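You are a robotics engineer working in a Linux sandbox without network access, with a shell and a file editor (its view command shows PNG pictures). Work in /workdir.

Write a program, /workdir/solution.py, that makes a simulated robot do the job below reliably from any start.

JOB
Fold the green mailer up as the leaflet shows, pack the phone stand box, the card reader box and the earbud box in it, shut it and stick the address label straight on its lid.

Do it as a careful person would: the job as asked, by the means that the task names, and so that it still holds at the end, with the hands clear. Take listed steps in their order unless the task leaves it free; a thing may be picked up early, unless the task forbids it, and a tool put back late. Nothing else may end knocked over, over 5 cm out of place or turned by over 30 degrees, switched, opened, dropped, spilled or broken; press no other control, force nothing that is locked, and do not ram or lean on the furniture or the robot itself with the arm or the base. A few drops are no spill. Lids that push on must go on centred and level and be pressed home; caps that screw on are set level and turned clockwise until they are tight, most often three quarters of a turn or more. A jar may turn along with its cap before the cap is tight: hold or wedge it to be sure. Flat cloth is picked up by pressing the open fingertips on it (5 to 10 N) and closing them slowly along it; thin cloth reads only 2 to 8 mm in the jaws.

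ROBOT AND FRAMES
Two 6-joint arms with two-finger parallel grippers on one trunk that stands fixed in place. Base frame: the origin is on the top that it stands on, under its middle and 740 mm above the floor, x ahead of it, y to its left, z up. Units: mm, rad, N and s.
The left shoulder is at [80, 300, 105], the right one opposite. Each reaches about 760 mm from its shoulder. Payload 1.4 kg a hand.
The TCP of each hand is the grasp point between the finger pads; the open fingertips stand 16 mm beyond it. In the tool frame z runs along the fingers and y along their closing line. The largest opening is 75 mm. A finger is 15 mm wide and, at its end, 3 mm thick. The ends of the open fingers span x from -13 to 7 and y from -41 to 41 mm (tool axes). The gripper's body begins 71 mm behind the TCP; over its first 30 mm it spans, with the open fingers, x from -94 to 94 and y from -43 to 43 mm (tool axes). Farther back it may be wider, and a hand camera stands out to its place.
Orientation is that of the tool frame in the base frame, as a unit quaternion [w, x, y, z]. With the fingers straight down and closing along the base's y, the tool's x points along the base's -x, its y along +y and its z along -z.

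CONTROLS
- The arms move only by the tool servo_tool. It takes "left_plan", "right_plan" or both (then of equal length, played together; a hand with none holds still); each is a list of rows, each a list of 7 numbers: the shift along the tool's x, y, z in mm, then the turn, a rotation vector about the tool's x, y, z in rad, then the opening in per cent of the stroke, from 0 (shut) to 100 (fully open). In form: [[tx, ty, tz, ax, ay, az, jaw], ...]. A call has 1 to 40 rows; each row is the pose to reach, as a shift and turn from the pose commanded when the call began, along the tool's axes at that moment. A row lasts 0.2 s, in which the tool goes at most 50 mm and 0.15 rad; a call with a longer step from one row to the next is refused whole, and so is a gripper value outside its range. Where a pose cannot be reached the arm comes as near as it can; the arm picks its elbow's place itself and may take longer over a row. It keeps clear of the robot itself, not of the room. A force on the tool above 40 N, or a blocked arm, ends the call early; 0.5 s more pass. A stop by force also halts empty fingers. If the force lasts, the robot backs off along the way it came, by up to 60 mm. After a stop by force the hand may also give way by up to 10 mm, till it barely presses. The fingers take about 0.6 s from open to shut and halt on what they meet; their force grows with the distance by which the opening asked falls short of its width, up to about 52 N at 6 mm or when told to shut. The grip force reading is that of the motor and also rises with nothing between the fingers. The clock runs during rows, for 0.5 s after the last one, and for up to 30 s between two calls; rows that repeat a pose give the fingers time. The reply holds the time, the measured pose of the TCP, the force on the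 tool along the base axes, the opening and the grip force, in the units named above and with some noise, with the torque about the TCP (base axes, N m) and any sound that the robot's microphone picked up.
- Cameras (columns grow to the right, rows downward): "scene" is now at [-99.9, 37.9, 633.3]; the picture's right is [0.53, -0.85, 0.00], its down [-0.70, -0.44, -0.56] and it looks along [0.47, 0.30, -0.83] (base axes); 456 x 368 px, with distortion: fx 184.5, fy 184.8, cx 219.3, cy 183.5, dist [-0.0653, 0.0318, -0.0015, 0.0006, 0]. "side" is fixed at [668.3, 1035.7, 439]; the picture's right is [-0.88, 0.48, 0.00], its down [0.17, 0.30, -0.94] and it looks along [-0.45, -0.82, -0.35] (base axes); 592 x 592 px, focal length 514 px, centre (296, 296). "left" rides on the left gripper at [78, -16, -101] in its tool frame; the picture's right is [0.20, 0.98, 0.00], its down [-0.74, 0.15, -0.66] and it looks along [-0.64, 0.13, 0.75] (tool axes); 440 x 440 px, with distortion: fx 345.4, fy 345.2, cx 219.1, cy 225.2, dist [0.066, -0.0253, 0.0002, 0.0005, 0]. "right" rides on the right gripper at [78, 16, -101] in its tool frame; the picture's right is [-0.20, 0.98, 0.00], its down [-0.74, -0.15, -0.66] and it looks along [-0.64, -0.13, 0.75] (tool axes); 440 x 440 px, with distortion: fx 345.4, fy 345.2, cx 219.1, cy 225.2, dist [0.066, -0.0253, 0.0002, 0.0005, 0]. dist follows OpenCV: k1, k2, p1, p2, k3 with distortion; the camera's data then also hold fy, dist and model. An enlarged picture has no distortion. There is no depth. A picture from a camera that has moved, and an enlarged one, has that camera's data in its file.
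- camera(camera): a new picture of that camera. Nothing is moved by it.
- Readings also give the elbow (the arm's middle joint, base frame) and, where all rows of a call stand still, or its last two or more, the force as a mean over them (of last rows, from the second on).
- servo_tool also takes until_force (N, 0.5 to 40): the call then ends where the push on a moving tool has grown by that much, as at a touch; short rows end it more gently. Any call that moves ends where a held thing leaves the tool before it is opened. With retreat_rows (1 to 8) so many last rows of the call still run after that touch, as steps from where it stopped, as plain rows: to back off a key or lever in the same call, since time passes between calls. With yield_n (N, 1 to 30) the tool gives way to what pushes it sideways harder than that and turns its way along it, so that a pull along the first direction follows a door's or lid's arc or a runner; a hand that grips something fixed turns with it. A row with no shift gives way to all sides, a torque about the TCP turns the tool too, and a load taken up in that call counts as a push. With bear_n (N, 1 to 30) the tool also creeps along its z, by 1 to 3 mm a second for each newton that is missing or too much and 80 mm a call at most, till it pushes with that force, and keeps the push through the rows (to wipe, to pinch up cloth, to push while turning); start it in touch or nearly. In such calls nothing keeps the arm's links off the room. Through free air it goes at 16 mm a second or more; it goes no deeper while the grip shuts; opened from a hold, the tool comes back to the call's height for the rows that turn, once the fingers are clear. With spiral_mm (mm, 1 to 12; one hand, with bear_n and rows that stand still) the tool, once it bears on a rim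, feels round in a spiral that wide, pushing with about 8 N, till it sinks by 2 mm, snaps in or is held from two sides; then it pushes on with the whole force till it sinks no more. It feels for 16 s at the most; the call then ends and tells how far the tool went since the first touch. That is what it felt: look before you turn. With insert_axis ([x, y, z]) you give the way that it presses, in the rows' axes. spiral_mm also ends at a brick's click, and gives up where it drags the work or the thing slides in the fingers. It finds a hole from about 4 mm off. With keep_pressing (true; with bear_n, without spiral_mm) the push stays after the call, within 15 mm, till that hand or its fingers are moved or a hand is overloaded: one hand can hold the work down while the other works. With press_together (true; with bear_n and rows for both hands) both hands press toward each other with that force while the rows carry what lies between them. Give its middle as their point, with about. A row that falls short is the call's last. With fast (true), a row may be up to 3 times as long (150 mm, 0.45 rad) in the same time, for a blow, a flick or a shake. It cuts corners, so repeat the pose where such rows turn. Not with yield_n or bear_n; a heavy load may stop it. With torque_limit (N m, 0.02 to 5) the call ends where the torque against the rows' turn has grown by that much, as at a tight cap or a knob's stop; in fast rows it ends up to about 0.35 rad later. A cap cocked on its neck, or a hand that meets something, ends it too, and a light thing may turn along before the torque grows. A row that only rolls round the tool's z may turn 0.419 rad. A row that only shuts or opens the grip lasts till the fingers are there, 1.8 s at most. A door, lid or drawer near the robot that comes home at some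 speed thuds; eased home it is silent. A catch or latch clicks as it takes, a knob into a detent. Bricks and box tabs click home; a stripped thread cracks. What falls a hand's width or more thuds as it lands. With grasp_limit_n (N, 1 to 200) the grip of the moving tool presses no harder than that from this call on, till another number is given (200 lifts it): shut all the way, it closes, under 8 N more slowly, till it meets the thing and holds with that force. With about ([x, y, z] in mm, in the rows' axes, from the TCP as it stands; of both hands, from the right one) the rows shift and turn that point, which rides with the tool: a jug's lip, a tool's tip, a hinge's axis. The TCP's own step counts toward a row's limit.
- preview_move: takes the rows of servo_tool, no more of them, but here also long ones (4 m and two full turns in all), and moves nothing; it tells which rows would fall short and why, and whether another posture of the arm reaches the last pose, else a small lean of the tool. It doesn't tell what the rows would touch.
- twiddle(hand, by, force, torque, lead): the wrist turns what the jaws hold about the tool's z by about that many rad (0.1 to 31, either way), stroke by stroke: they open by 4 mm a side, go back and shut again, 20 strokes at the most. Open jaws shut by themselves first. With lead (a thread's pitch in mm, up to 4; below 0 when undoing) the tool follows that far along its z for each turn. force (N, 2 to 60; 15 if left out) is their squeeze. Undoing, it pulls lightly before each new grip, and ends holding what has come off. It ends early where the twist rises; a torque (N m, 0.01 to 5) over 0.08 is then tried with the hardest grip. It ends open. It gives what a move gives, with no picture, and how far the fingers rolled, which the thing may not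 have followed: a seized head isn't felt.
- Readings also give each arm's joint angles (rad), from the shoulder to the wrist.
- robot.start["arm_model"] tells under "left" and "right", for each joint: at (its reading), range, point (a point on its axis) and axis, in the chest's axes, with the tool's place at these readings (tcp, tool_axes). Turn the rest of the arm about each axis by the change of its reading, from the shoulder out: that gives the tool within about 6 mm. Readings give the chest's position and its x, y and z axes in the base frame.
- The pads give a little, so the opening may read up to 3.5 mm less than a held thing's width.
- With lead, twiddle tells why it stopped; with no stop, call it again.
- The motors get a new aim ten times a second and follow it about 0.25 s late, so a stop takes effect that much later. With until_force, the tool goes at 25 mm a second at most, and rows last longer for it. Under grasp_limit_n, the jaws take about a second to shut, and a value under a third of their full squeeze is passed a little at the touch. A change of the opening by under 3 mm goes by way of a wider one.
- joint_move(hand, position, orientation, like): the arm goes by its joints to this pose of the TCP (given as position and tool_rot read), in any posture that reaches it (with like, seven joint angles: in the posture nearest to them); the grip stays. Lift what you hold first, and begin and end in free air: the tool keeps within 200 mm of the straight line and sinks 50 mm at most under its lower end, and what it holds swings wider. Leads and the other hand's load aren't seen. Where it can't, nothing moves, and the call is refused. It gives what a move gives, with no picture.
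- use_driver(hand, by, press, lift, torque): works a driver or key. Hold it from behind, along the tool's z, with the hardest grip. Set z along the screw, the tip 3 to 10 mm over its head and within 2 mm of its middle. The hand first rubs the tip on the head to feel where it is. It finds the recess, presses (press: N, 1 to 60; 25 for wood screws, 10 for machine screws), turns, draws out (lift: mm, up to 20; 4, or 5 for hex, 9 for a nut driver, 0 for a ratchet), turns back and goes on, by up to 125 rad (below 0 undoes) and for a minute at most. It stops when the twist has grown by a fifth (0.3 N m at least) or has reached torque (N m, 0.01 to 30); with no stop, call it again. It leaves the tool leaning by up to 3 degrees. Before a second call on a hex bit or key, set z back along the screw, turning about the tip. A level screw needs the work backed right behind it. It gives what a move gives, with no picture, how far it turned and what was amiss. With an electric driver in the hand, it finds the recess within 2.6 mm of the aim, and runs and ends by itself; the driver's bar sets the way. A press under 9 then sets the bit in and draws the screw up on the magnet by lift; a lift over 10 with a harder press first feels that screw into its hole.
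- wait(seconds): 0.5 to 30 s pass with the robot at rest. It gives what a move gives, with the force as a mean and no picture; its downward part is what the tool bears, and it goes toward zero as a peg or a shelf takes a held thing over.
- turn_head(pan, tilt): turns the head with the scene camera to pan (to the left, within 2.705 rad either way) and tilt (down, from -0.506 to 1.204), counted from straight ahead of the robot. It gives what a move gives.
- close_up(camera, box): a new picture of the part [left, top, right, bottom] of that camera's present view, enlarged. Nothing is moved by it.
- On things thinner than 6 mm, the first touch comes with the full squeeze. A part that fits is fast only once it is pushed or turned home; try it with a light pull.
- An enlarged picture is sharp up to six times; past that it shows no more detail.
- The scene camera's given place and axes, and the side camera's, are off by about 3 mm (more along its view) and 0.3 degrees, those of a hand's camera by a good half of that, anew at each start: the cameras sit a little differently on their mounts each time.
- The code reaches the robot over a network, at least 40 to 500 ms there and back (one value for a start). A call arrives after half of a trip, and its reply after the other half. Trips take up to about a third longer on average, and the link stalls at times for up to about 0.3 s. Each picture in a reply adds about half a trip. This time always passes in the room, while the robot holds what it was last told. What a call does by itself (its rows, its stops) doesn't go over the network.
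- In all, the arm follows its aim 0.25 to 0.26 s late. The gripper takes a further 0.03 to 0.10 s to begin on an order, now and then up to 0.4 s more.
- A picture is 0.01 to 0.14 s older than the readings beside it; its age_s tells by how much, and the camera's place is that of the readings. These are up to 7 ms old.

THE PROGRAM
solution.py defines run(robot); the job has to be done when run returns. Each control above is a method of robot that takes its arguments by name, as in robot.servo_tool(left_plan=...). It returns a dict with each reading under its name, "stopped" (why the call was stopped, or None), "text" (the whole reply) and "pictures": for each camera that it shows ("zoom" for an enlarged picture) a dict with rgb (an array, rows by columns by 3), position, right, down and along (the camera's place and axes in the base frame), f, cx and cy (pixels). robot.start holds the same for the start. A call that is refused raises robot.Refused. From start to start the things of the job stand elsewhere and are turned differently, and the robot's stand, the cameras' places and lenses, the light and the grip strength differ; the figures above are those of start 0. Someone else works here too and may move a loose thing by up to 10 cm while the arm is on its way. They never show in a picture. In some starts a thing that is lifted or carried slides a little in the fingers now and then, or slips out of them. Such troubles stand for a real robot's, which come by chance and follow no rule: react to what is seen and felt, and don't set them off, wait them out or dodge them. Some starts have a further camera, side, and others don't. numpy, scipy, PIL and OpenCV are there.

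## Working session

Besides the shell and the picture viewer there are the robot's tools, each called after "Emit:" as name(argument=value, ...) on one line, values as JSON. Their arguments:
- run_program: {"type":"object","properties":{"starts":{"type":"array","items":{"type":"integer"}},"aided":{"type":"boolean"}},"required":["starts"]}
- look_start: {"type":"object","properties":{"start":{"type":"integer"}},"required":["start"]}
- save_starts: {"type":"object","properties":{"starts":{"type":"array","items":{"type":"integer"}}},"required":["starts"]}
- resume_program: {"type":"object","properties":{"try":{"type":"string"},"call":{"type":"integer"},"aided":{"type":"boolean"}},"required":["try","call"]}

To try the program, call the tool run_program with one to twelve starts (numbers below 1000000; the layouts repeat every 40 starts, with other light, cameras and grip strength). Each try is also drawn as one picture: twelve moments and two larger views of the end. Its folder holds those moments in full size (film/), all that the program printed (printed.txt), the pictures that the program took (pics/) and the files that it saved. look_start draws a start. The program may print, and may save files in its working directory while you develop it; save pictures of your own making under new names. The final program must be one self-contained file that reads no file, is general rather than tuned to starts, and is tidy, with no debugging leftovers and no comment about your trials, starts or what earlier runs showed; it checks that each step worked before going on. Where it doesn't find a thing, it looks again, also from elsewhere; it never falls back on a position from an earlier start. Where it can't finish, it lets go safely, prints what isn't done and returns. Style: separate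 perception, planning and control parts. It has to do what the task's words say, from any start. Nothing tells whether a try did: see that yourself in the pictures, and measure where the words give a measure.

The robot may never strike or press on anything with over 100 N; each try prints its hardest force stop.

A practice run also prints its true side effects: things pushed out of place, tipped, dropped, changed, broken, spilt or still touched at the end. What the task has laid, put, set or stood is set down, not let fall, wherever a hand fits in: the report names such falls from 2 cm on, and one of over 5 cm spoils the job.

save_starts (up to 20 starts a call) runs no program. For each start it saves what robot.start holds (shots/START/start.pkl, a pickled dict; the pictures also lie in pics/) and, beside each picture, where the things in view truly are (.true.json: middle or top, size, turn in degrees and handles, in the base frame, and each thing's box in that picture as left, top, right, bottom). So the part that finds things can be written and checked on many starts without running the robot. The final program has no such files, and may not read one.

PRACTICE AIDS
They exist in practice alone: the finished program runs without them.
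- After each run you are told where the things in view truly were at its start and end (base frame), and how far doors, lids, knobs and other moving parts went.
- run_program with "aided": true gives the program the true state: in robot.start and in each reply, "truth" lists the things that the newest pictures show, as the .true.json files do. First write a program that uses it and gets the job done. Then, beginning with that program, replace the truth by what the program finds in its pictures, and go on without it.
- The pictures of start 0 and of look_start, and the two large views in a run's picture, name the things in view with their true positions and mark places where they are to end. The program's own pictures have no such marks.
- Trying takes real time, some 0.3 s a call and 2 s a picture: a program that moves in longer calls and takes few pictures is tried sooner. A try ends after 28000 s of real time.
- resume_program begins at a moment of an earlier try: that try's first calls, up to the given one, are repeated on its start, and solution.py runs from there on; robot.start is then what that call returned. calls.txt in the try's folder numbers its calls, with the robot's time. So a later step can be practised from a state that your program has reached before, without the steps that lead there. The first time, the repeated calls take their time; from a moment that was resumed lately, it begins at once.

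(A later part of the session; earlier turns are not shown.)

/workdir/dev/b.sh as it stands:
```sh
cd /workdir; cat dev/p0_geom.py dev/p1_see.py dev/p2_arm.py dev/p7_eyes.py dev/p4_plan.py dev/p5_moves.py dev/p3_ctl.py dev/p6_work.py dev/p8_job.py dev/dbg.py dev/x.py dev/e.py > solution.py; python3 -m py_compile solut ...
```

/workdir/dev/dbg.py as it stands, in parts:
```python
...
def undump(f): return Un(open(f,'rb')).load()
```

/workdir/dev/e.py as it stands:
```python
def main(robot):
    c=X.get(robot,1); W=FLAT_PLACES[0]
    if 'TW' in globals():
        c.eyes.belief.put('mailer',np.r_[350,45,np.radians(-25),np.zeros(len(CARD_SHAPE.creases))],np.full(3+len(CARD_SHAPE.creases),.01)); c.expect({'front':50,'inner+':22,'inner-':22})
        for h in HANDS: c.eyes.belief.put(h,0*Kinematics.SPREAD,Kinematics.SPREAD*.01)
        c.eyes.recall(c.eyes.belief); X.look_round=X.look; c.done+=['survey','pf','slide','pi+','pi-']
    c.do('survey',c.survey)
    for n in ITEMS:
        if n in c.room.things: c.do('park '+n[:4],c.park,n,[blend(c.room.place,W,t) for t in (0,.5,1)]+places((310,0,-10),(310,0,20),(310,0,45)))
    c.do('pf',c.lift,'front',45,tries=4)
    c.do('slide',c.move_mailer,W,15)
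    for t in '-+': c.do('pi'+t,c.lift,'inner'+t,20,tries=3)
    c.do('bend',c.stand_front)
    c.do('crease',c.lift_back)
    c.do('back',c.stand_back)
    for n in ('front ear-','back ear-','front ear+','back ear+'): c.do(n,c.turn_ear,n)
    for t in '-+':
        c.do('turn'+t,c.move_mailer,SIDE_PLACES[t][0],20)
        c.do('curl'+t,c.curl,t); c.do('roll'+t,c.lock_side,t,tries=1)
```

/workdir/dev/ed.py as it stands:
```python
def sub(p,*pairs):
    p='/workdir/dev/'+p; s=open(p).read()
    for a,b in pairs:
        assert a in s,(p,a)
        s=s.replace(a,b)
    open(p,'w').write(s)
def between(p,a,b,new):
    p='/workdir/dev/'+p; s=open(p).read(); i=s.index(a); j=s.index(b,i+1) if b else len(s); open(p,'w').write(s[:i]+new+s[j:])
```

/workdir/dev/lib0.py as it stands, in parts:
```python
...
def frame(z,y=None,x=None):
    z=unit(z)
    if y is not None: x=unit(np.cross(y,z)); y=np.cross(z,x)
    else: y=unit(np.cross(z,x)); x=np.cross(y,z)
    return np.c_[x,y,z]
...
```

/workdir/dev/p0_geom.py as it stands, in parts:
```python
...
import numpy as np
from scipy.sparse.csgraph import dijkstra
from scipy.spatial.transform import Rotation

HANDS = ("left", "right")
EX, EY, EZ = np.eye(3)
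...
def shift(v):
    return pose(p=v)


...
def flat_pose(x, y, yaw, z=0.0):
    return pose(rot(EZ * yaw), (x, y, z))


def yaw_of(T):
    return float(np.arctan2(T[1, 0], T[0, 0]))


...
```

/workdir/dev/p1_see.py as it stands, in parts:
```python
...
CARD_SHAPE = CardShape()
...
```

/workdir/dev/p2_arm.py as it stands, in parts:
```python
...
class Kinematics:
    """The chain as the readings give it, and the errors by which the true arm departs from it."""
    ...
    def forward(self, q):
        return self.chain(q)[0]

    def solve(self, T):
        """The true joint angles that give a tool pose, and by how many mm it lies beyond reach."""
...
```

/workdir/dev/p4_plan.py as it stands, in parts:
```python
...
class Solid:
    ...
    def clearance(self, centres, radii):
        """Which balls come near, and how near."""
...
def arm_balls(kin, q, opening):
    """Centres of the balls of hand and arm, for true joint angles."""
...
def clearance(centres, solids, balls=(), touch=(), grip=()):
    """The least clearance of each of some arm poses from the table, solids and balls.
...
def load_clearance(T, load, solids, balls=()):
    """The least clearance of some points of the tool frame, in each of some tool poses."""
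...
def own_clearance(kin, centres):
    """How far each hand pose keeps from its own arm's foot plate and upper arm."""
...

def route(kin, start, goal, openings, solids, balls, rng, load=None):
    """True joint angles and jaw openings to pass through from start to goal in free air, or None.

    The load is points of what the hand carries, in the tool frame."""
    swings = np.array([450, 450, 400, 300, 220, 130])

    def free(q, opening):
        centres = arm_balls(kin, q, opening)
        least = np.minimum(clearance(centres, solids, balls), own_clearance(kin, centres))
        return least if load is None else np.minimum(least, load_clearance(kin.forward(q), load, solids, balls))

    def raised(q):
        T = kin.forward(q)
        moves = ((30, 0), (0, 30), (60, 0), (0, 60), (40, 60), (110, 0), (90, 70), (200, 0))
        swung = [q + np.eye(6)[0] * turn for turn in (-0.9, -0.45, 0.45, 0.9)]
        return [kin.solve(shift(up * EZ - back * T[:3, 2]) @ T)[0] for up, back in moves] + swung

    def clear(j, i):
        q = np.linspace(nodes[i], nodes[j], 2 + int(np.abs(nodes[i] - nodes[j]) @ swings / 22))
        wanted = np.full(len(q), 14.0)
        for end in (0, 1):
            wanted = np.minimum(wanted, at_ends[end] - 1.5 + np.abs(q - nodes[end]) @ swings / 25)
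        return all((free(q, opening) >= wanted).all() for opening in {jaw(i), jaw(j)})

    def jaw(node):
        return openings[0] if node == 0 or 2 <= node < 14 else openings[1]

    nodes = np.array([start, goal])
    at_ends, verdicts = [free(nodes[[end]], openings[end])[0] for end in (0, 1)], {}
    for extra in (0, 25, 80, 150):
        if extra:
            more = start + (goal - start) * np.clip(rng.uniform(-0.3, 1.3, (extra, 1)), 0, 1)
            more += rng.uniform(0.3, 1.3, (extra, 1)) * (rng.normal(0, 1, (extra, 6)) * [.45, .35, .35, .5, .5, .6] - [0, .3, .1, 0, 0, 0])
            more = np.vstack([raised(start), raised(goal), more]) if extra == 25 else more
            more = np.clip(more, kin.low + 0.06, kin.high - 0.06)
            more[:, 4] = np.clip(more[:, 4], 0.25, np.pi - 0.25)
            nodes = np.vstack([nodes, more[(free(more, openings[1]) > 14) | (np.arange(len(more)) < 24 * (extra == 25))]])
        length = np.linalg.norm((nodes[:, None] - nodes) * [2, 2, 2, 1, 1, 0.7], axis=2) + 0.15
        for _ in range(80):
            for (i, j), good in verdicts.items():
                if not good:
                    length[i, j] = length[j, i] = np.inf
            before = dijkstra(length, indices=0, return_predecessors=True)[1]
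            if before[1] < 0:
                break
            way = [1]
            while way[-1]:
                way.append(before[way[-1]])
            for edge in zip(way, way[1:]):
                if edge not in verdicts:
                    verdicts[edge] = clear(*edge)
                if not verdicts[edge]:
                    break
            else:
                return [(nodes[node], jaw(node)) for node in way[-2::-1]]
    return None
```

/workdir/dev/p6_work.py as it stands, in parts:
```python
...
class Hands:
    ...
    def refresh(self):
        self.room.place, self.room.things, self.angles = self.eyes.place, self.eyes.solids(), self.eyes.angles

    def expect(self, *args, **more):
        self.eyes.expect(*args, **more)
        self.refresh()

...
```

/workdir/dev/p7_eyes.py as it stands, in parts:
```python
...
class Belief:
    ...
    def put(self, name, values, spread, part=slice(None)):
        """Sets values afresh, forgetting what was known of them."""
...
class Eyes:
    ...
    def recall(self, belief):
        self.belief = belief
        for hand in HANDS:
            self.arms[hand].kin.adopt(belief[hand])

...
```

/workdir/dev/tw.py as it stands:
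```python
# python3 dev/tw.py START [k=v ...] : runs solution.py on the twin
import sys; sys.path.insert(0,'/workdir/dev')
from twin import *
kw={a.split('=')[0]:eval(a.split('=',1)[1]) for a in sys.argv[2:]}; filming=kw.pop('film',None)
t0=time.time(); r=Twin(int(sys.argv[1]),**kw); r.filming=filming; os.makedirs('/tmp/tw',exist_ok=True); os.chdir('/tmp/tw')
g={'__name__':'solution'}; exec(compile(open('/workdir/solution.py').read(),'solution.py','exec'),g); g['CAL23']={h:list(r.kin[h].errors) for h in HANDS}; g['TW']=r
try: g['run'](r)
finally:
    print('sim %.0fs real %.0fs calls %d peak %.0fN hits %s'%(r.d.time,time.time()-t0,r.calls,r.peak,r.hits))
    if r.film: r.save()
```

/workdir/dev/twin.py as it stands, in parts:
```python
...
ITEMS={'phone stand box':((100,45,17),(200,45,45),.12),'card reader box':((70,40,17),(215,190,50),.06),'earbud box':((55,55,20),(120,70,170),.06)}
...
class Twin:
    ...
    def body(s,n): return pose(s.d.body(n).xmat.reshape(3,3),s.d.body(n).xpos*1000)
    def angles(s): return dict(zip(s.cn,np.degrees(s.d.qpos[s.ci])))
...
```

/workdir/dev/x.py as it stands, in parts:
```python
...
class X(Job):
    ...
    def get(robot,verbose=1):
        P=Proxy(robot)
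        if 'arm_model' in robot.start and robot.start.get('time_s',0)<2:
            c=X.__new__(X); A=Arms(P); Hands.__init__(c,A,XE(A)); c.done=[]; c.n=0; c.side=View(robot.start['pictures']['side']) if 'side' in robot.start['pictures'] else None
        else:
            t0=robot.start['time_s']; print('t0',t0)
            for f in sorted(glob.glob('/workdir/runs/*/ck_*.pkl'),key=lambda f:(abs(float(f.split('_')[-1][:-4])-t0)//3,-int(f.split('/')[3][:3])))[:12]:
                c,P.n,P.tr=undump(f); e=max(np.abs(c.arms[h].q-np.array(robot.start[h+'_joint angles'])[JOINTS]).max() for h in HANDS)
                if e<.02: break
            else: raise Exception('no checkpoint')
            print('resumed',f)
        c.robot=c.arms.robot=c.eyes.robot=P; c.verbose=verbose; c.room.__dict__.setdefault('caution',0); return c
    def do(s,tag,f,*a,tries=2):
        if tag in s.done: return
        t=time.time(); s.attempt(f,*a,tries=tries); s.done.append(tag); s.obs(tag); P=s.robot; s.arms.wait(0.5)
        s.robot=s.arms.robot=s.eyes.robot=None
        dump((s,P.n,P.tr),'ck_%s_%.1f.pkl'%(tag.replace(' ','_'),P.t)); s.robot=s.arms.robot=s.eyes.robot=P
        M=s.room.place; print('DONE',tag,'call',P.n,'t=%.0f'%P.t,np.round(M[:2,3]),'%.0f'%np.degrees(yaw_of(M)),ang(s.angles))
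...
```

```bash
cd /workdir/dev; export MALLOC_TRIM_THRESHOLD_=1000000000 MALLOC_MMAP_THRESHOLD_=1000000000; cat twin.py
```

```text
"""Local MuJoCo stand-in for the robot (dev only)."""
import mujoco, os, sys
for _f in ('p0_geom','p1_see','p2_arm','dbg'): exec(open(f'/workdir/dev/{_f}.py').read())
from scipy.spatial import ConvexHull
PAR=dict(mu_f=1.0,mu_c=0.45,mu_t=0.4,k=1.7,y0=17,f=5,h0=.85,h1=.55,tau=7,noslip=0,dt=0.002,kp=[250,450,450,25,25,20],lag=[.7,3,1.5,10,9.5,8])
TN={'front':'front wall','back':'back wall','lid':'lid','tuck':'tuck flap'}
for t,s in (('+','right'),('-','left')):
    for a,b in (('front ear','front ear'),('back ear','back ear'),('outer','outer wall'),('top','wall top'),('inner','inner wall'),('wing','lid wing')): TN[a+t]=s+' '+b
ITEMS={'phone stand box':((100,45,17),(200,45,45),.12),'card reader box':((70,40,17),(215,190,50),.06),'earbud box':((55,55,20),(120,70,170),.06)}
def things(s):
    T={}
    for f in glob.glob(f'/workdir/shots/{s%40}/pics/*.true.json'):
        for t in json.load(open(f))['things']: T[t['name'].replace('green mailer ','')]=t
    return T
def mailer(T):
    m=T['green mailer']; y=np.radians(m['yaw']); c=np.array(m['centre'][:2]); best=None
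    for k in range(4):
        M=flat_pose(*c,y+k*np.pi/2); e=0
        for n,p in PANELS.items():
            if n in TN and TN[n] in T: e+=np.linalg.norm(apply(M,[*p.outline.mean(0),0])[:2]-T[TN[n]]['centre'][:2])
        if 'inside' in T: e+=np.linalg.norm(apply(M,[-4,0,0])[:2]-T['inside']['top'][:2])
        if best is None or e<best[0]: best=e,M
    return best[1]
def S(v): return ' '.join('%.6g'%x for x in np.ravel(v))
def Q(R): x,y,z,w=Rotation.from_matrix(R).as_quat(); return [w,x,y,z]
class Refused(Exception): pass
class Twin:
    Refused=Refused
    def __init__(s,start,errors=True,angles=None,place=None,aided=True,items=True,**par):
        s.P=P={**PAR,**par}; s.aided=aided; s.rng=rng=np.random.default_rng(start); s.number=start
        s.st=st=pickle.load(open(f'/workdir/shots/{start%40}/start.pkl','rb')); T=things(start)
        s.kin={h:Kinematics(st['arm_model'][h],np.array(st['chest position'])) for h in HANDS}
        for h in HANDS:
            if errors: s.kin[h].errors=rng.normal(0,1,41)*Kinematics.SPREAD*0.1; s.kin[h].errors[12:24]=0
        s.mount={h:inv(s._rp(st,h))@View(st['pictures'][h]).pose for h in HANDS}
        meshes=[]; s.colour={}
        def mesh(pts): meshes.append(f'<mesh name="m{len(meshes)}" vertex="{S(np.array(pts)/1000)}"/>'); return f'type="mesh" mesh="m{len(meshes)-1}"'
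        def cap(a,b,r,t='capsule'): return f'type="{t}" fromto="{S(np.r_[a,b]/1000)}" size="{r/1000}"'
        body=''; act=''; eq=''
        for hi,h in enumerate(HANDS):
            K=s.kin[h]; F,pl,tu=K.chain(np.zeros(6)); tp=lambda p:apply(F,p); ct=f'contype="{2<<hi}" conaffinity="{1|8|(4>>hi)}"'; g=lambda n,x,c='.25 .25 .26':f'<geom name="{h} {n}" {x} {ct} mass="0" rgba="{c} 1" friction="{P["mu_f"]}" priority="1"/>'
            G=['',g('upper',cap(pl[1]+EZ*50,pl[2],33),'.8 .8 .8'),g('fore',cap(pl[2]-EX*60+EZ*30,pl[3],30),'.8 .8 .8')+g('elbow',cap(pl[2]-EY*15,pl[2]+EY*15,40)),
               g('wrist',cap(pl[3],pl[4]-EX*60,22))+g('motor',cap(pl[4]-EX*38,pl[4]-EX*100,31,'cylinder')),g('j6',cap(tp((-44,0,-185)),tp((-44,0,-130)),31,'cylinder')),
               g('body',cap(tp((-44,0,-130)),tp((-44,0,-75)),31,'cylinder'))+g('rail',mesh([tp((x,y,z)) for x in(-96,7) for y in(-43,43) for z in(-75,-60)]))+g('lump',mesh([tp((x,y,z)) for x in(-97,-70) for y in(-20,20) for z in(-98,-73)]))
               +g('camera',mesh(apply(F@s.mount[h],[(x,y,z) for x in(-13,13) for y in(-13,13) for z in(-22,-2)])))+g('rod',cap(tp((-20,0,-110)),apply(F@s.mount[h],(0,0,-14)),4))]
            com=[pl[0],(pl[1]+pl[2])/2,(pl[2]+pl[3])/2,pl[4],pl[4],tp((-38,0,-90))]; b=''
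            for j in range(6):
                kp=P['kp'][j]; b+=f'<body name="{h}{j}" gravcomp="1"><inertial pos="{S(com[j]/1000)}" mass="{[.3,1.2,1,.45,.35,.6][j]}" diaginertia=".001 .001 .001"/><joint name="{h}{j}" pos="{S(pl[j]/1000)}" axis="{S(tu[j])}" armature="{.03 if j<3 else .004}" damping="{kp*.05}" frictionloss="{kp*P["lag"][j]/1000}" solreffriction="0.005 1" solimpfriction=".99 .99 .001"/>'+G[j]
                act+=f'<position name="{h}{j}" joint="{h}{j}" kp="{kp}"/>'
            for sd in(1,-1):
                fp=finger_points(0,sd); b+=f'<body name="{h}f{sd}" gravcomp="1"><inertial pos="{S(tp((0,0,-30))/1000)}" mass=".05" diaginertia="1e-4 1e-4 1e-4"/><joint name="{h}f{sd}" type="slide" axis="{S(F[:3,1]*sd)}" range="0 .0375" armature=".3" damping="60" solreflimit=".004 1" solimplimit=".99 .999 .001"/>'
                b+=''.join(g(f'finger{sd}_{i}',mesh(tp(fp[i:i+2].reshape(-1,3)))) for i in range(len(fp)-1))+'</body>'
            b+=f'<site name="{h}" pos="{S(F[:3,3]/1000)}" quat="{S(Q(F[:3,:3]))}"/>'+'</body>'*6; body+=b
            eq+=f'<joint joint1="{h}f1" joint2="{h}f-1" solref=".004 1" solimp=".99 .999 .001"/>'
            act+=f'<position name="{h}g" joint="{h}f1" kp="35000" forcerange="-104 104"/>'
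        M=mailer(T) if place is None else place
        def panel(n):
            p=PANELS[n]; o=p.outline.copy()
            if p.parent:
                nrm=np.cross(p.axis,EZ)[:2]; d=(o-p.pivot[:2])@nrm; o=o+np.outer(np.where(np.abs(d)<.1,1.5,0),nrm)
            if n.startswith('inner'): o=o[np.abs(o[:,1])<241]; o[:,1]=np.clip(o[:,1],-239.4,239.4)
            if n=='floor': o=o*[60/61.5,101.5/103]
            if n.startswith('outer'): o[:,1]=np.clip(o[:,1],-167,167)
            area=abs(cv2.contourArea(p.outline.astype(np.float32)))
            x=f'<body name="{n}"'+(f' pos="{S(M[:3,3]/1000)}" quat="{S(Q(M[:3,:3]))}"><freejoint name="floor"/>' if not p.parent else f'><joint name="{n}" pos="{S(p.pivot/1000)}" axis="{S(p.axis)}" armature="2e-5" damping=".002" range="-1.2 {1.65 if n[:-1] in("top","inner") else 3.1}"/>')
            x+=f'<geom name="{n}" {mesh([(*v,z) for v in o for z in(0,3)])} mass="{area*5e-7}" contype="1" conaffinity="9" friction="{P["mu_c"]}" rgba=".3 .5 .36 1"/>'
            if n=='floor': x+=''.join(f'<site name="slot{t}" pos="0 {sd*.0965} .0015"/>' for t,sd in(('+',1),('-',-1)))
            return x+''.join(panel(c) for c in PANELS if PANELS[c].parent==n)+'</body>'
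        body+=panel('floor')
        for t,sd in(('+',1),('-',-1)): eq+=f'<joint name="latch{t}" joint1="inner{t}" joint2="top{t}" polycoef="3.1416 -1 0 0 0" active="false" solref=".004 1" solimp=".99 .999 .001"/>'
        s.loose=[]
        for n,(sz,col,m) in {**ITEMS,'label feeder':((120,118,75),(50,55,62),1.0)}.items():
            if n not in T or (not items and n in ITEMS): continue
            t=T[n]; s.loose.append(n); body+=f'<body name="{n}" pos="{t["centre"][0]/1000} {t["centre"][1]/1000} {sz[2]/2000}" quat="{S(Q(rot(EZ*np.radians(t["yaw"]))))}"><freejoint name="{n}"/><geom name="{n}" type="box" size="{S(np.array(sz)/2000)}" mass="{m}" contype="1" conaffinity="9" friction=".5" rgba="{S(np.array(col)/255)} 1"/></body>'
        xml=f'''<mujoco><compiler angle="radian" autolimits="true"/><option timestep="{P['dt']}" integrator="implicitfast" cone="elliptic" impratio="10" noslip_iterations="{P['noslip']}"/>
<default><geom solref=".004 1" solimp=".98 .998 .001"/></default><asset>{''.join(meshes)}</asset><worldbody><geom name="table" type="plane" size="2 2 1" contype="8" conaffinity="7" friction="{P['mu_t']}" rgba=".5 .45 .33 1"/>{body}</worldbody><equality>{eq}</equality><actuator>{act}</actuator></mujoco>'''
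        s.m=m=mujoco.MjModel.from_xml_string(xml); s.d=d=mujoco.MjData(m)
        s.qi={h:[m.joint(f'{h}{j}').qposadr[0] for j in range(6)] for h in HANDS}; s.ai={h:[m.actuator(f'{h}{j}').id for j in range(6)] for h in HANDS}
        s.cn=[n for n in PANELS if n!='floor']; s.ci=np.array([m.joint(n).qposadr[0] for n in s.cn]); s.cj=np.array([m.joint(n).id for n in s.cn])
        s.clen=np.array([np.linalg.norm(PANELS[n].outline[0]-PANELS[n].outline[-1]) for n in s.cn])/1000
        m.jnt_stiffness[s.cj]=P['k']*s.clen; s.cd=m.jnt_dofadr[s.cj]; m.dof_frictionloss[s.cd]=P['k']*s.clen*np.radians(P['f']); m.dof_solref[s.cd]=[.004,1]; m.dof_solimp[s.cd,:2]=.9999; s.plastic=np.zeros(len(s.cn))
        for n,a in (angles or {}).items(): i=s.cn.index(n); d.qpos[s.ci[i]]=s.plastic[i]=np.radians(a)
        s.cmd={}; s.goal={}; s.jaw={h:75. for h in HANDS}; s.jnow=dict(s.jaw); s.limit={h:200 for h in HANDS}; s.head=list(st['head pan, tilt'])
        for h in HANDS:
            K=s.kin[h]; q=K.rest; d.qpos[s.qi[h]]=d.ctrl[s.ai[h]]=q+K.departure(q); s.cmd[h]=K.forward(q)
            for sd in(1,-1): d.joint(f'{h}f{sd}').qpos=.0375
        s.scene_err=pose(rot(rng.normal(0,.004,3)),rng.normal(0,2.5,3)) if errors else np.eye(4)
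        s.faces=None; s.film=[]; s.hits={}; s.calls=0; s.peak=0; s.sound=[]; s.filming=None; s.run(0.2)
        s.start={**s.reply(),'arm_model':st['arm_model'],'pictures':{c:s.picture(c) for c in('scene','left','right')}}; s.start['pictures']['side']=st['pictures']['side']
    def _rp(s,r,h): w,x,y,z=r[h+'_tool_rot']; return pose(Rotation.from_quat([x,y,z,w]).as_matrix(),r[h+'_position'])
    def qread(s,h): K=s.kin[h]; q=s.d.qpos[s.qi[h]]; return q-K.departure(q-K.errors[:6])
    def tool(s,h): return pose(s.d.site(h).xmat.reshape(3,3),s.d.site(h).xpos*1000)
    def body(s,n): return pose(s.d.body(n).xmat.reshape(3,3),s.d.body(n).xpos*1000)
    def angles(s): return dict(zip(s.cn,np.degrees(s.d.qpos[s.ci])))
    def contacts(s):
        f=np.zeros(6)
        for i,c in enumerate(s.d.contact):
            mujoco.mj_contactForce(s.m,s.d,i,f)
            if f[0]>.05: yield s.m.geom(c.geom1).name,s.m.geom(c.geom2).name,c.frame.reshape(3,3).T@f[:3],c.pos*1000
    def force(s,h): return sum([f*(b.startswith(h)-a.startswith(h)) for a,b,f,_ in s.contacts()],np.zeros(3))
    def touching(s):
        o={}
        for a,b,f,_ in s.contacts():
            k=(a.split('_')[0],b.split('_')[0])
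            if k[0]!='table' or k[1].startswith(HANDS): o[k]=o.get(k,0)+f
        return ', '.join('%s|%s %.1f'%(*k,np.linalg.norm(f)) for k,f in o.items() if np.linalg.norm(f)>.2)
    def run(s,t,to=None):
        m,d,P=s.m,s.d,s.P; n=max(1,round(t/.02)); frm={h:d.ctrl[s.ai[h]].copy() for h in HANDS}
        for i in range(n):
            for h in HANDS:
                if to and h in to: d.ctrl[s.ai[h]]=frm[h]+(to[h]-frm[h])*(i+1)/n
                w=2000*d.joint(h+'f1').qpos[0]; s.jnow[h]=np.clip(s.jnow[h]+np.clip((s.jaw[h] or -6)-s.jnow[h],-2.5,2.5),w-7,w+7); a=m.actuator(h+'g'); d.ctrl[a.id]=s.jnow[h]/2000; a.forcerange[0]=-2*min(52,s.limit[h])
            a=d.qpos[s.ci]; r=s.plastic; sg=np.sign(a-r); y=np.radians(P['y0']); x=a*sg-y; r=r*sg
            r=np.maximum(r,np.where(x>0,x/(1+P['h0']),x)); r+=np.maximum(np.where(x>0,x/(1+P['h1']),x)-r,0)*.02/P['tau']; s.plastic=np.where(sg==0,s.plastic,r*sg); m.qpos_spring[s.ci]=s.plastic
            for t_ in'+-':
                k=m.equality('latch'+t_).id
                if not d.eq_active[k]:
                    p=apply(inv(s.body('floor'))@s.body('inner'+t_),(0,240*(1 if t_=='+' else -1),1.5))
                    if abs(p[1])>95 and p[2]<4 and d.joint('top'+t_).qpos[0]>1: d.eq_active[k]=1; s.sound.append('click')
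            mujoco.mj_step(m,d,round(.02/P['dt']))
        for a,b,f,_ in s.contacts():
            k=(a.split('_')[0],b.split('_')[0])
            if (a.startswith(HANDS) and 'finger' not in a) or (b.startswith(HANDS) and 'finger' not in b) or (a.startswith(HANDS) and b.startswith(HANDS) and a[0]!=b[0]): s.hits[k]=max(s.hits.get(k,0),round(float(np.linalg.norm(f)),1))
    def state(s): return s.d.qpos.copy(),s.plastic.copy(),s.d.ctrl.copy(),dict(s.cmd),dict(s.jaw),s.d.eq_active.copy()
    def load(s,x): s.d.qpos[:],s.plastic,s.d.ctrl[:],s.cmd,s.jaw,s.d.eq_active[:]=x; s.jnow=dict(s.jaw); s.run(.2); s.start.update(s.reply())
    def servo_tool(s,left_plan=None,right_plan=None,until_force=None,grasp_limit_n=None,fast=False):
        plans={h:np.array(p,float) for h,p in zip(HANDS,(left_plan,right_plan)) if p is not None}; s.calls+=1; s.run(.1); T0={h:s.cmd[h] for h in plans}; n=len(next(iter(plans.values())))
        Ts={h:[T0[h]]+[T0[h]@pose(rot(r[3:6]),r[:3]) for r in p] for h,p in plans.items()}; k=3 if fast else 1
        for h,p in plans.items():
            if len(p)!=n or not 1<=n<=40 or p[:,6].min()<0 or p[:,6].max()>100 or any(gap(a,b)[0]>50*k or gap(a,b)[1]>.15*k for a,b in zip(Ts[h],Ts[h][1:])): raise Refused('bad rows')
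            if grasp_limit_n: s.limit[h]=grasp_limit_n
        stopped=None; f0={h:s.force(h) for h in plans}; text=''
        for i in range(n):
            to={}
            for h,p in plans.items():
                K=s.kin[h]; q=np.clip(K.solve(Ts[h][i+1])[0],K.low,K.high); to[h]=q+K.departure(q); s.cmd[h]=Ts[h][i+1]; s.jaw[h]=p[i,6]*.75
                if gap(K.forward(q),s.cmd[h])[0]>5: s.cmd[h]=K.forward(q); text=f'{h} hand out of reach'
            s.run(.2 if not until_force else max(.2,max(gap(Ts[h][i],Ts[h][i+1])[0] for h in plans)/25),to)
            for h in plans:
                f=s.force(h); s.peak=max(s.peak,np.linalg.norm(f))
                if np.linalg.norm(f)>40 or (until_force and np.linalg.norm(f-f0[h])>until_force): stopped=f'stopped in row {i+1} ({h} hand): force {np.linalg.norm(f):.0f} N'
            if stopped:
                for h in plans: s.d.ctrl[s.ai[h]]=s.d.qpos[s.qi[h]]; s.cmd[h]=s.kin[h].forward(s.qread(h))
                break
        s.run(.5); return s.reply(stopped,text)
    def wait(s,seconds): s.run(min(seconds,5)); return s.reply()
    def turn_head(s,pan,tilt): s.head=[pan,tilt]; return s.reply()
    def camera(s,camera): s.run(.1); return {**s.reply(),'pictures':{camera:s.picture(camera)}}
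    def close_up(s,camera,box): s.run(.1); return {**s.reply(),'pictures':{'zoom':s.picture(camera,box)}}
    def truth(s):
        M=s.body('floor'); o=[dict(name='green mailer',centre=list(apply(M,(0,0,1.5))),yaw=np.degrees(yaw_of(M))+90,tilt=np.degrees(np.arccos(min(1,M[2,2]))))]
        o+=[dict(name='green mailer '+TN[n],now=a,pivot=list(apply(s.body(n),PANELS[n].pivot))) for n,a in s.angles().items()]
        return o+[dict(name=n,centre=list(s.body(n)[:3,3]),yaw=np.degrees(yaw_of(s.body(n)))) for n in s.loose]
    def reply(s,stopped=None,text=''):
        r={'stopped':stopped,'text':text+''.join('\nheard: '+x for x in s.sound),'time_s':s.d.time,'chest position':s.st['chest position'],'head pan, tilt':s.head,'pictures':{}}; s.sound=[]
        for h in HANDS:
            q=s.qread(h); T=s.kin[h].forward(q); r.update({h+'_position':list(T[:3,3]),h+'_tool_rot':Q(T[:3,:3]),h+'_force':list(s.force(h)+s.rng.normal(0,2,3)),h+'_gripper_width':2000*s.d.joint(h+'f1').qpos[0],h+'_finger_force':max(0,-s.d.actuator(h+'g').force[0]/2),h+'_joint angles':list(np.insert(q,2,0))})
        if s.aided: r['truth']=s.truth()
        if s.filming: s.shot(*s.filming)
        return r
    # ---- drawing
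    def _faces(s):
        s.faces=[]; m=s.m
        for g in range(1,m.ngeom):
            t,z=m.geom_type[g],m.geom_size[g]*1000; n=m.geom(g).name
            if n in PANELS: continue
            if t==7: i=m.geom_dataid[g]; V=m.mesh_vert[m.mesh_vertadr[i]:m.mesh_vertadr[i]+m.mesh_vertnum[i]]*1000.
            elif t==6: V=np.array([(a,b,c) for a in(-1,1) for b in(-1,1) for c in(-1,1)])*z
            else: V=np.array([(z[0]*np.cos(a),z[0]*np.sin(a),c*(z[1]+(z[0]*.6 if t==3 else 0))) for a in np.arange(8)*np.pi/4 for c in(-1,1)])
            H=ConvexHull(V); F=[]
            for e in np.unique(np.round(H.equations,3),axis=0):
                W=V[np.abs(V@e[:3]+e[3])<.2]
                if len(W)<3: continue
                c=W.mean(0); u=unit(W[0]-c); F.append((W[np.argsort(np.arctan2((W-c)@np.cross(e[:3],u),(W-c)@u))],e[:3],m.geom_rgba[g,:3]*255))
            s.faces.append((g,n,F))
        for n,p in PANELS.items():
            o=p.outline; col=np.array([78,128,92.]); F=[(np.c_[o,np.full(len(o),z)],EZ*(1 if z else -1),col) for z in(0,3)]; sg=np.sign(cv2.contourArea(o.astype(np.float32),True))
            for a,b in zip(o,np.roll(o,-1,0)): F.append((np.array([(*a,0),(*b,0),(*b,3),(*a,3)]),unit([(b-a)[1]*sg,(a-b)[0]*sg,0]),np.array([120,100,70.]) if any((a==c[0]).all() and (b==c[1]).all() for c in p.cuts) else col))
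            if n=='floor': F+=[(np.c_[sl,np.full(4,3.05)],EZ,np.array([50,40,30.])) for sl in SLOTS]
            s.faces.append((None,n,F))
    def render(s,C,f,c,size):
        if s.faces is None: s._faces()
        W,H=size; im=np.empty((H,W,3),np.uint8); im[:]=(135,120,88); iz=np.zeros((H,W),np.float32); B=inv(C)
        for g,n,F in s.faces:
            T=B@(s.body(n) if g is None else pose(s.d.geom_xmat[g].reshape(3,3),s.d.geom_xpos[g]*1000))
            for V,nr,col in F:
                N=T[:3,:3]@nr; P=apply(T,V); dd=N@P[0]
                if dd>-1e-3 or P[:,2].max()<8: continue
                if P[:,2].min()<8:
                    o=[]
                    for a,b in zip(P,np.roll(P,-1,0)):
                        if a[2]>=8: o.append(a)
                        if (a[2]>=8)!=(b[2]>=8): o.append(a+(b-a)*(8-a[2])/(b[2]-a[2]))
                    P=np.array(o)
                uv=P[:,:2]/P[:,2:]*f+c; lo=np.maximum(np.floor(uv.min(0)),0).astype(int); hi=np.minimum(np.ceil(uv.max(0))+1,size).astype(int)
                if (hi<=lo).any(): continue
                k=np.zeros((hi-lo)[::-1],np.uint8); cv2.fillPoly(k,[np.clip((uv-lo)*16,-3e5,3e5).astype(np.int32)],1,shift=4)
                z=((N[0]*(np.arange(lo[0],hi[0])-c[0])/f)[None]+(N[1]*(np.arange(lo[1],hi[1])-c[1])/f+N[2])[:,None])/dd; z=np.minimum(z,1/P[:,2].min())
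                sl=np.s_[lo[1]:hi[1],lo[0]:hi[0]]; k=(k>0)&(z>iz[sl]); iz[sl][k]=z[k]; im[sl][k]=np.clip(col*(.72+.33*((C[:3,:3]@N)@[.3,.4,.86])),0,255)
        return im
    def picture(s,cam,box=None):
        p=s.st['pictures'][cam]
        if cam=='scene':
            pan,tilt=s.head; C=pose(rot(EZ*pan)@rot(EY*tilt)@np.array([[0,0,1],[-1,0,0],[0,-1,0.]]),np.array([-160,0,633.3-(tilt-.977)*64])+rot(EZ*pan)@EX*(71+(.977-tilt)*67)); true=C@s.scene_err
        elif cam=='side': true=C=View(p).pose
        else: e=s.kin[cam].errors; C=s.kin[cam].forward(s.qread(cam))@s.mount[cam]; true=s.tool(cam)@s.mount[cam]@pose(rot(e[27:30]),e[24:27])
        f,c,size=p['f'],np.array([p['cx'],p['cy']]),np.array(p['rgb'].shape[1::-1])
        if box is not None: box=np.array(box,float); k=512/(box[2:]-box[:2]).max(); f,c,size=f*k,(c-box[:2])*k,np.round((box[2:]-box[:2])*k).astype(int)
        im=cv2.resize(s.render(true,2*f,2*c-.5,size*2),None,fx=.5,fy=.5,interpolation=cv2.INTER_AREA)
        return dict(rgb=im,position=C[:3,3],right=C[:3,0],down=C[:3,1],along=C[:3,2],f=f,cx=c[0],cy=c[1])
    def shot(s,az=30,el=35,half=200,at=(0,0,50),tag=''):
        M=s.body('floor'); M=flat_pose(*M[:2,3],yaw_of(M)); az,el=np.radians([az,el]); z=-M[:3,:3]@[np.cos(az)*np.cos(el),np.sin(az)*np.cos(el),np.sin(el)]
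        im=s.render(pose(axes(z,y=-EZ),apply(M,at)-z*1200),160*1200/half,np.array([160.,140]),np.array([320,280]))[:,:,::-1].copy(); cv2.putText(im,f'{s.calls} {tag}',(3,14),0,.45,(0,255,255),1); s.film.append(im)
    def save(s,cols=5,most=20): montage([s.film[i] for i in np.unique(np.linspace(0,len(s.film)-1,most).round().astype(int))],cols)
```

```bash
cd /workdir/dev; export MALLOC_TRIM_THRESHOLD_=1000000000 MALLOC_MMAP_THRESHOLD_=1000000000
python3 - <<'E'
from ed import *
between('e.py',"    if 'TW' in globals():","    c.do('survey'","")
sub('x.py',("        c.robot=c.arms.robot=c.eyes.robot=P; c.verbose=verbose;","""        if 'TW' in globals():
            M=TW.body('floor'); c.eyes.belief.put('mailer',np.r_[M[:2,3],yaw_of(M),np.zeros(len(CARD_SHAPE.creases))],np.full(3+len(CARD_SHAPE.creases),.01)); c.expect(TW.angles(),.7)
            for h in HANDS: c.eyes.belief.put(h,0*Kinematics.SPREAD,Kinematics.SPREAD*.01)
            for n in TW.loose:
                if n in ITEMS: B=TW.body(n); c.eyes.belief.put(n,[*B[:2,3],yaw_of(B)],[1,1,.01])
            c.eyes.recall(c.eyes.belief); c.refresh(); X.look_round=X.look; c.first=os.environ['FROM']; c.side=None
        c.robot=c.arms.robot=c.eyes.robot=P; c.verbose=verbose;"""),
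("        if tag in s.done: return\n","        if tag==getattr(s,'first',tag): s.first=None\n        if tag in s.done or s.first: return\n"))
sub('x.py',("        if tag==getattr(s,'first',tag): s.first=None\n","        if getattr(s,'first',None) in (tag,None): s.first=None\n"))
E
cat > tws.sh <<'E'
# sh dev/tws.sh FROM angles x,y,yawdeg [more]
cd /workdir; export MALLOC_TRIM_THRESHOLD_=1000000000 MALLOC_MMAP_THRESHOLD_=1000000000; sh dev/b.sh; rm -f /tmp/tw/*; F="$1"; A="$2"; P="$3"; shift 3
FROM="$F" timeout 560 python3 dev/tw.py 18 "angles=$A" "place=(lambda x,y,a:flat_pose(x,y,np.radians(a)))($P)" errors=False "$@"
E
cd ..; sh dev/tws.sh back "{'front':90,'inner+':22,'inner-':22,'back':56,'front ear+':-22,'front ear-':-22}" 350,45,-25 items=False; grep -v '^  [^ ]' /tmp/tw/log.txt | grep -v '^   \[' | cut -c1-170
```

```text
Trouble('there is no free way for the hands')
sim 0s real 32s calls 0 peak 0N hits {}
PLAN right 1.0 b43 d12 -> b54 d38 hold [ 11. 150.]b-68 d51
   noway right [ 0. 25. 73. 82. 89.  1.] 25/94 [ 92.  38. 104. -15. 160. -54.] 25/156
   noway right [ 0. 25. 73. 82. 89.  1.] 25/94 [ 92.  38. 104. -15. 160. -54.] 25/156
stand_back: there is no free way for the hands
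PLAN right 1.0 b43 d12 -> b54 d38 hold [ 11. 150.]b-67 d51
   noway right [ 0. 25. 73. 82. 89.  1.] 25/94 [ 92.  38. 104. -15. 160. -54.] 25/156
   noway right [ 0. 25. 73. 82. 89.  1.] 25/94 [ 92.  38. 104. -15. 160. -54.] 25/156
stand_back: there is no free way for the hands
Traceback (most recent call last):
solution.Trouble: there is no free way for the hands
```

```bash
cd /workdir/dev; export MALLOC_TRIM_THRESHOLD_=1000000000 MALLOC_MMAP_THRESHOLD_=1000000000; mkdir -p /tmp/nw; cp /tmp/tw/noway1.pkl /tmp/nw/a.pkl
python3 - <<'E'
from ed import *
between('p4_plan.py','def route(',None,'''def route(kin, start, goal, openings, solids, balls, rng, load=None):
    """True joint angles and jaw openings to pass through from start to goal in free air, or None.

    A tree of free ways grows from either end till the two meet. The load is points of what the hand carries, in the tool frame."""
    swings, ends = np.array([450, 450, 400, 300, 220, 130]), np.array([start, goal])

    def free(q, opening):
        centres = arm_balls(kin, q, opening)
        least = np.minimum(clearance(centres, solids, balls), own_clearance(kin, centres))
        return least if load is None else np.minimum(least, load_clearance(kin.forward(q), load, solids, balls))

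    def advance(a, b, jaws):
        """The free part of the straight way between two postures, and whether that is all of it."""
        q = np.linspace(a, b, 2 + int(np.abs(a - b) @ swings / 22))
        wanted = np.minimum((at_ends - 1.5 + np.abs(q[:, None] - ends) @ swings / 30).min(1), 13)
        for first in range(0, len(q), 20):
            part = slice(first, first + 20)
            blocked = np.any([free(q[part], jaw) < wanted[part] for jaw in set(jaws)], 0)
            if blocked.any():
                return q[:first + blocked.argmax()], False
        return q, True

    def aim(end, count):
        """A posture to grow towards: at first one that is drawn back or raised, later any."""
        q = trees[end][rng.integers(len(trees[end])) * (count > 5)][0]
        if count < 6 or rng.random() < 0.4:
            T = kin.forward(q)
            way = (60 * EZ - 30 * T[:3, 2], -70 * T[:3, 2], 150 * EZ)[count // 2] if count < 6 else rng.normal(40 * EZ, 70)
            q = kin.solve(shift(way) @ T)[0]
        else:
            q = q + (ends[1 - end] - q) * rng.random() + rng.normal((0, -0.25, 0, 0, 0, 0), (0.5, 0.4, 0.5, 0.6, 0.6, 0.7))
        return np.clip(q, np.maximum(kin.low + 0.06, [-9, -9, -9, -9, 0.22, -9]), np.minimum(kin.high - 0.06, [9, 9, 9, 9, 2.92, 9]))

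    def nearest(tree, q):
        return tree[np.argmin([np.linalg.norm((node[0] - q) * swings) for node in tree])]

    def branch(node):
        return [node] + branch(node[2]) if node else []

    at_ends = np.array([free(ends[[end]], openings[end])[0] for end in (0, 1)])
    trees = [[(ends[end], openings[end], None)] for end in (0, 1)]
    way = [trees[0][0], trees[1][0]] if advance(start, goal, openings)[1] else None
    for count in range(700 * (way is None)):
        end = count % 2
        target = aim(end, count)
        parent = nearest(trees[end], target)
        q, whole = advance(parent[0], target, [openings[end]])
        if whole or len(q) > 4:
            trees[end].append((q[-1 if whole else -2], openings[end], parent))
            pair = [trees[end][-1], nearest(trees[1 - end], trees[end][-1][0])]
            q, whole = advance(pair[1][0], pair[0][0], openings)
            if whole:
                way = branch(pair[end])[::-1] + branch(pair[1 - end])
                break
            if len(q) > 4:
                trees[1 - end].append((q[-2], openings[1 - end], pair[1]))
    stops, at = [], 0
    while way and at < len(way) - 1:
        at = next(i for i in range(len(way) - 1, at, -1) if i == at + 1 or advance(way[at][0], way[i][0], (way[at][1], way[i][1]))[1])
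        stops.append(way[at][:2])
    return stops or None
''')
sub('p0_geom.py',("from scipy.sparse.csgraph import dijkstra\n",""))
E
cat > t43.py <<'E'
from lib2 import *
for f in sys.argv[1:]:
  hand,kin,start,goal,op,solids,balls,load=undump(f)
  for seed in range(5):
    t=time.time(); w=route(kin,start,goal,op,solids,balls,np.random.default_rng(seed),load); print(f[-10:],'%.1fs'%(time.time()-t),w and [np.round(np.degrees(q)).astype(int).tolist() for q,_ in w[:-1]])
E
python3 t43.py /tmp/nw/a.pkl
```

```text
p/nw/a.pkl 1.3s [[104, 21, 80, 0, 153, -60], [101, 32, 47, 9, 152, -57], [98, 33, 95, 18, 164, -31]]
p/nw/a.pkl 1.2s [[68, -31, 65, 85, 73, -29], [103, 29, 73, 56, 166, -23], [98, 39, 90, 13, 164, -39]]
p/nw/a.pkl 0.9s [[104, 14, 58, 8, 162, -76], [101, 33, 80, 32, 159, -36], [99, 29, 92, 33, 155, -34]]
p/nw/a.pkl 0.5s [[71, -3, 61, 56, 167, -37], [102, 41, 56, 54, 159, -31], [95, 31, 100, 3, 162, -48]]
p/nw/a.pkl 1.5s [[103, 35, 19, 85, 69, -18], [100, 38, 80, 33, 164, -29]]
```

```bash
cd /workdir; sh dev/tws.sh back "{'front':90,'inner+':22,'inner-':22,'back':56,'front ear+':-22,'front ear-':-22}" 350,45,-25 items=False; grep -v '^  [^ ]' /tmp/tw/log.txt | grep -v '^   \[' | cut -c1-170
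```

```text
sim 374s real 81s calls 179 peak 30N hits {('left motor', 'tuck'): 0.1}
PLAN right 1.0 b43 d12 -> b54 d38 hold [ 11. 150.]b-68 d51
DONE back call 27 t=43 [353.  42.] -24 front=89 back=83 lid=4 fe+=-22 top+=4 inner+=22 fe-=-22 inner-=22
PLAN right 1.2 b125 d25 -> b63 d25 hold [-0. -1.]b-98 d64
   see left False 22/47 err [-2  0] -0.3
DONE front ear- call 49 t=90 [356.  44.] -23 front=90 back=82 lid=2 fe+=-22 top+=4 inner+=22 fe-=76 inner-=22
PLAN right 1.3 b54 d38 -> b78 d25 hold [-0. -1.]b-98 d64
DONE back ear- call 69 t=124 [356.  44.] -23 front=90 back=80 lid=2 fe+=-22 top+=3 inner+=22 fe-=76 be-=80 inner-=22
PLAN left 2.3 b0 d90 -> b-67 d51 hold [ -0. -29.]b98 d64
DONE front ear+ call 90 t=167 [356.  43.] -23 front=90 back=80 lid=2 fe+=79 top+=3 inner+=22 fe-=76 be-=80 inner-=22
PLAN left 1.0 b-47 d25 -> b-78 d25 hold [ -0. -29.]b98 d64
DONE back ear+ call 109 t=196 [355.  43.] -23 front=90 back=79 lid=2 fe+=79 be+=79 top+=3 inner+=22 fe-=76 be-=79 inner-=22
PLAN left 0.2 b0 d90 -> b0 d90 
DONE turn- call 124 t=229 [311. -11.] 175 front=89 back=76 fe+=79 be+=78 top+=3 inner+=22 fe-=76 be-=79 inner-=22
PLAN left 0.3 b158 d51 -> b158 d51 hold [ -1. 150.]b-164 d64
DONE curl- call 149 t=264 [310. -12.] 175 front=85 back=77 fe+=79 be+=78 top+=4 inner+=22 fe-=80 be-=80 outer-=40 top-=21 inner-=27
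PLAN left 0.5 b109 d33 -> b180 d74 hold [ 24. 125.]b-131 d64
DONE roll- call 175 t=292 [309. -11.] 175 front=87 back=87 lid=-2 fe+=78 be+=78 top+=3 inner+=22 fe-=90 be-=90 outer-=90 top-=80 inner-=100
PLAN left 0.1 b90 d78 -> b90 d78 
DONE turn+ call 187 t=317 [310.   0.] -150 front=90 back=87 lid=-2 fe+=78 be+=78 top+=3 inner+=22 fe-=90 be-=90 outer-=89 top-=80 inner-=100
PLAN right 0.3 b-162 d38 -> b-162 d38 hold [ -0. -19.]b90 d51
   see left False 0/0 err [0 0] -0.0
DONE curl+ call 210 t=348 [308.   1.] -150 front=87 back=87 fe+=82 be+=80 outer+=36 top+=23 inner+=27 fe-=90 be-=90 outer-=90 top-=80 inner-=100
PLAN right 0.6 b-119 d32 -> b180 d66 hold [ -0. -19.]b90 d51
   see left False 0/0 err [0 0] 0.0
DONE roll+ call 235 t=374 [307.   2.] -150 front=87 back=87 fe+=90 be+=90 outer+=90 top+=80 inner+=100 fe-=90 be-=90 outer-=90 top-=80 inner-=100
```

```bash
cd /workdir/dev; cat lay.py; cat dbg.py; cat t33.py | head -40
```

```text
import sys
for f in ('p0_geom','p1_see','dbg'): exec(open(f'/workdir/dev/{f}.py').read())
def things(s):
    T={}
    for f in glob.glob(f'/workdir/shots/{s}/pics/*.true.json'):
        for t in json.load(open(f))['things']: T[t['name'].replace('green mailer ','')]=t
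    return T
def mailer(T):
    m=T['green mailer']; y=np.radians(m['yaw']-90); d=np.array(m['centre'][:2])-np.array(T['inside']['top'][:2]) if 'inside' in T else np.array(T['front wall']['centre'][:2])-m['centre'][:2]
    if d@[np.cos(y),np.sin(y)]<0: y+=np.pi
    return flat_pose(*m['centre'][:2],y)
if __name__=='__main__':
  ims=[]; k=4.
  for s in map(int,sys.argv[1:]):
    st=pickle.load(open(f'/workdir/shots/{s}/start.pkl','rb')); T=things(s)
    xs=np.arange(850,-450,-k); ys=np.arange(900,-900,-k); G=np.stack([*np.meshgrid(xs,ys,indexing='ij'),np.zeros((len(xs),len(ys)))],-1)
    im=np.zeros(G.shape,np.uint8)
    for cam in ('side','scene'):
        v=View(st['pictures'][cam]); uv=v.project(G); ok=v.shows(uv); im[ok]=(255*(v.sample(v.rgb,uv)[ok][:,::-1]/255.)**0.6).astype(np.uint8)
    px=lambda P: np.round(np.stack([(900-P[...,1])/k,(850-P[...,0])/k],-1)).astype(np.int32)
    M=mailer(T)
    for n,p in PANELS.items(): cv2.polylines(im,[px(apply(M,np.c_[p.outline,np.zeros(len(p.outline))]))],True,(0,255,0) if n!='front' else (0,0,255))
    for n in ('phone stand box','card reader box','earbud box','label feeder','address label'):
        if n in T:
            t=T[n]; P=apply(flat_pose(*t['centre'][:2],np.radians(t['yaw'])),np.array([[1,1,0],[1,-1,0],[-1,-1,0],[-1,1,0]])*t['size']/2); cv2.polylines(im,[px(P)],True,(255,255,0),1)
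    for c in ((60,300),(60,-300),(0,0)): cv2.circle(im,tuple(px(np.array(c,float)).tolist()),11,(255,0,255),1)
    cv2.putText(im,str(s),(3,18),0,0.6,(0,255,255),2); ims.append(im)
  montage(ims,4)
import pickle, json, glob, time
np.set_printoptions(precision=2, suppress=True, linewidth=200)
def draw(view,camera,poses,k=1):
    im=(255*(view.rgb[:,:,::-1]/255.)**0.7).astype(np.uint8).copy()
    if k!=1: im=cv2.resize(im,None,fx=k,fy=k,interpolation=cv2.INTER_CUBIC)
    for n,T in poses.items():
        z=CARD if apply(inv(T),camera[:3,3])[2]>1.5 else 0
        for a,b in PANELS[n].cuts:
            P=np.linspace([*a,z],[*b,z],max(2,int(np.linalg.norm(a-b)/2))); P=apply(T,P)
            hid=CARD_SHAPE.hides(poses,camera[:3,3],P,np.array([n]*len(P)))
            for (u,v),hd in zip((view.project(P,camera)+0.5)*k-0.5,hid):
                if not hd and 0<=u<im.shape[1]-1 and 0<=v<im.shape[0]-1: im[int(round(v)),int(round(u))]=(0,0,255)
    return im
def true_place(truth):
    T={t['name'].replace('green mailer ',''):t for t in truth}; m=T['green mailer']
    ref={'front wall':(HALF_X,0),'back wall':(-HALF_X,0),'left outer wall':(0,-HALF_Y),'right outer wall':(0,HALF_Y)}
    A=[(0,0)];B=[m['centre'][:2]]
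    for k,v in ref.items():
        if k in T: A.append(v);B.append(T[k]['pivot'][:2])
    y0=np.radians(m['yaw']-90); A=np.array(A,float);B=np.array(B,float)
    if len(A)>2:
        a=A-A.mean(0);b=B-B.mean(0); y=np.arctan2((a[:,0]*b[:,1]-a[:,1]*b[:,0]).sum(),(a*b).sum()); y0+=np.clip(wrap(y-y0),-.009,.009)
    R=rot(EZ*y0); t=B.mean(0)-R[:2,:2]@A.mean(0); return pose(R,[*t,0])
def montage(ims,cols,f='/workdir/m.png'):
    H=max(i.shape[0] for i in ims); W=max(i.shape[1] for i in ims)
    out=np.zeros((H*((len(ims)+cols-1)//cols),W*min(cols,len(ims)),3),np.uint8)
    for i,im in enumerate(ims): out[i//cols*H:i//cols*H+im.shape[0],i%cols*W:i%cols*W+im.shape[1]]=im
    cv2.imwrite(f,out)
class Pk(pickle.Pickler):
    def persistent_id(s,o): return o.__name__ if isinstance(o,type) and globals().get(o.__name__) is o and o.__module__==Pk.__module__ else None
class Un(pickle.Unpickler):
    def persistent_load(s,n): return globals()[n]
def dump(o,f):
    with open(f,'wb') as h: Pk(h).dump(o)
def undump(f): return Un(open(f,'rb')).load()
from lib2 import *
from scipy.optimize import least_squares
D=[d for d in undump('/workdir/dev/selfhit.pkl') if not d[1]]
Q=[];Cs=[];Ps=[];Bs=[]
for h,m,T,jaw in D:
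    K=KINS[h]; q=K.solve(T)[0]; Cs.append(arm_balls(K,q[None],jaw*.75)[0]); Ps.append(K.chain(q)[1]); Bs.append(K.base); Q.append(q)
Cs,Ps,Bs,Q=map(np.array,(Cs,Ps,Bs,Q)); n=len(HAND); R=np.r_[HAND[:,3],ARM_RADII][:n+7]
grp=np.r_[np.where(HAND[:,3]==0,0,np.where(HAND[:,3]<20,1,2)),3,4,4,5,5,5,5]
def seg(C,a,b):
    t=np.clip(((C-a[:,None])*(b-a)[:,None]).sum(-1)/((b-a)**2).sum(-1)[:,None],0,1); return np.linalg.norm(C-a[:,None]-t[...,None]*(b-a)[:,None],axis=-1)
def model(p,full=False):
    C=Cs[:,:n+7]; r=R+np.r_[0,p[3:8]][grp]
    d=np.stack([seg(C,Ps[:,1],Ps[:,2])-p[0],seg(C,Bs*[1,1,0],Bs*[1,1,0]+[0,0,p[8]])-p[1],np.linalg.norm(C-Ps[:,1][:,None],axis=-1)-p[2]],1)-r
    return d if full else d.min((1,2))
s=least_squares(model,[48,48,48,0,0,0,0,0,50.],loss='soft_l1',f_scale=3); print(s.x,Bs[0]); e=model(s.x); print(np.percentile(e,[0,5,25,50,75,90,95,100]))
d=model(s.x,True).reshape(len(e),-1).argmin(1); import collections; print(collections.Counter(zip(map(int,d//(n+7)),map(int,grp[d%(n+7)]))))
for i in np.argsort(-e)[:14]: print('%.0f'%e[i],d[i]//(n+7),grp[d[i]%(n+7)],np.degrees(Q[i]).round(),D[i][3])
R2=RADII[:n+7]; idx=COARSE[COARSE<n+5]
def m2(p):
    C=Cs[:,idx]; up=Cs[:,-4:]; low=Bs*[1,1,0]+[0,0,p[3]]
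    d=np.concatenate([np.linalg.norm(C[:,:,None]-up[:,None],axis=-1)-[p[0],p[0],p[0],p[1]],np.linalg.norm(C-low[:,None],axis=-1)[...,None]-p[2]],-1)
    return (d.min(2)-RADII[idx]).min(1)
from scipy.optimize import minimize
for tau in (.9,.95):
  s=minimize(lambda p:np.maximum(tau*m2(p),(tau-1)*m2(p)).mean(),[48,60,60,20.],method='Nelder-Mead'); print(s.x,np.percentile(m2(s.x),[0,5,25,50,75,90,95,100]))
print('plate')
def m3(p,full=False):
    C=Cs[:,idx]; up=Cs[:,-4:]; B=Bs*[1,1,0]
    fixed=np.stack([B+[p[5],y,p[3]] for y in (-p[4],-p[4]/2,0,p[4]/2,p[4])]+[B+[0,0,50]],1)
    d=np.concatenate([np.linalg.norm(C[:,:,None]-up[:,None],axis=-1)-[p[0],p[0],p[0],p[1]],np.linalg.norm(C[:,:,None]-fixed[:,None],axis=-1)-([p[2]]*5+[p[6]])],-1)-RADII[idx][:,None]
    return d if full else d.min((1,2))
for tau in (.5,.9):
  best=min((minimize(lambda p:np.maximum(tau*m3(p),(tau-1)*m3(p)).mean(),np.array([40,55,40,0,80,0,50.])+np.random.randn(7)*8,method='Nelder-Mead') for _ in range(8)),key=lambda s:s.fun); s=best; print(s.x,np.percentile(m3(s.x),[0,5,25,50,75,90,95,100]))
e=m3(s.x); d=m3(s.x,True).reshape(len(e),-1).argmin(1)
for i in np.argsort(-e)[:10]: print('%.0f'%e[i],idx[d[i]//10],d[i]%10,np.degrees(Q[i]).round(),D[i][3],(D[i][2][:3,3]-Bs[i]*[1,1,0]).round())
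```

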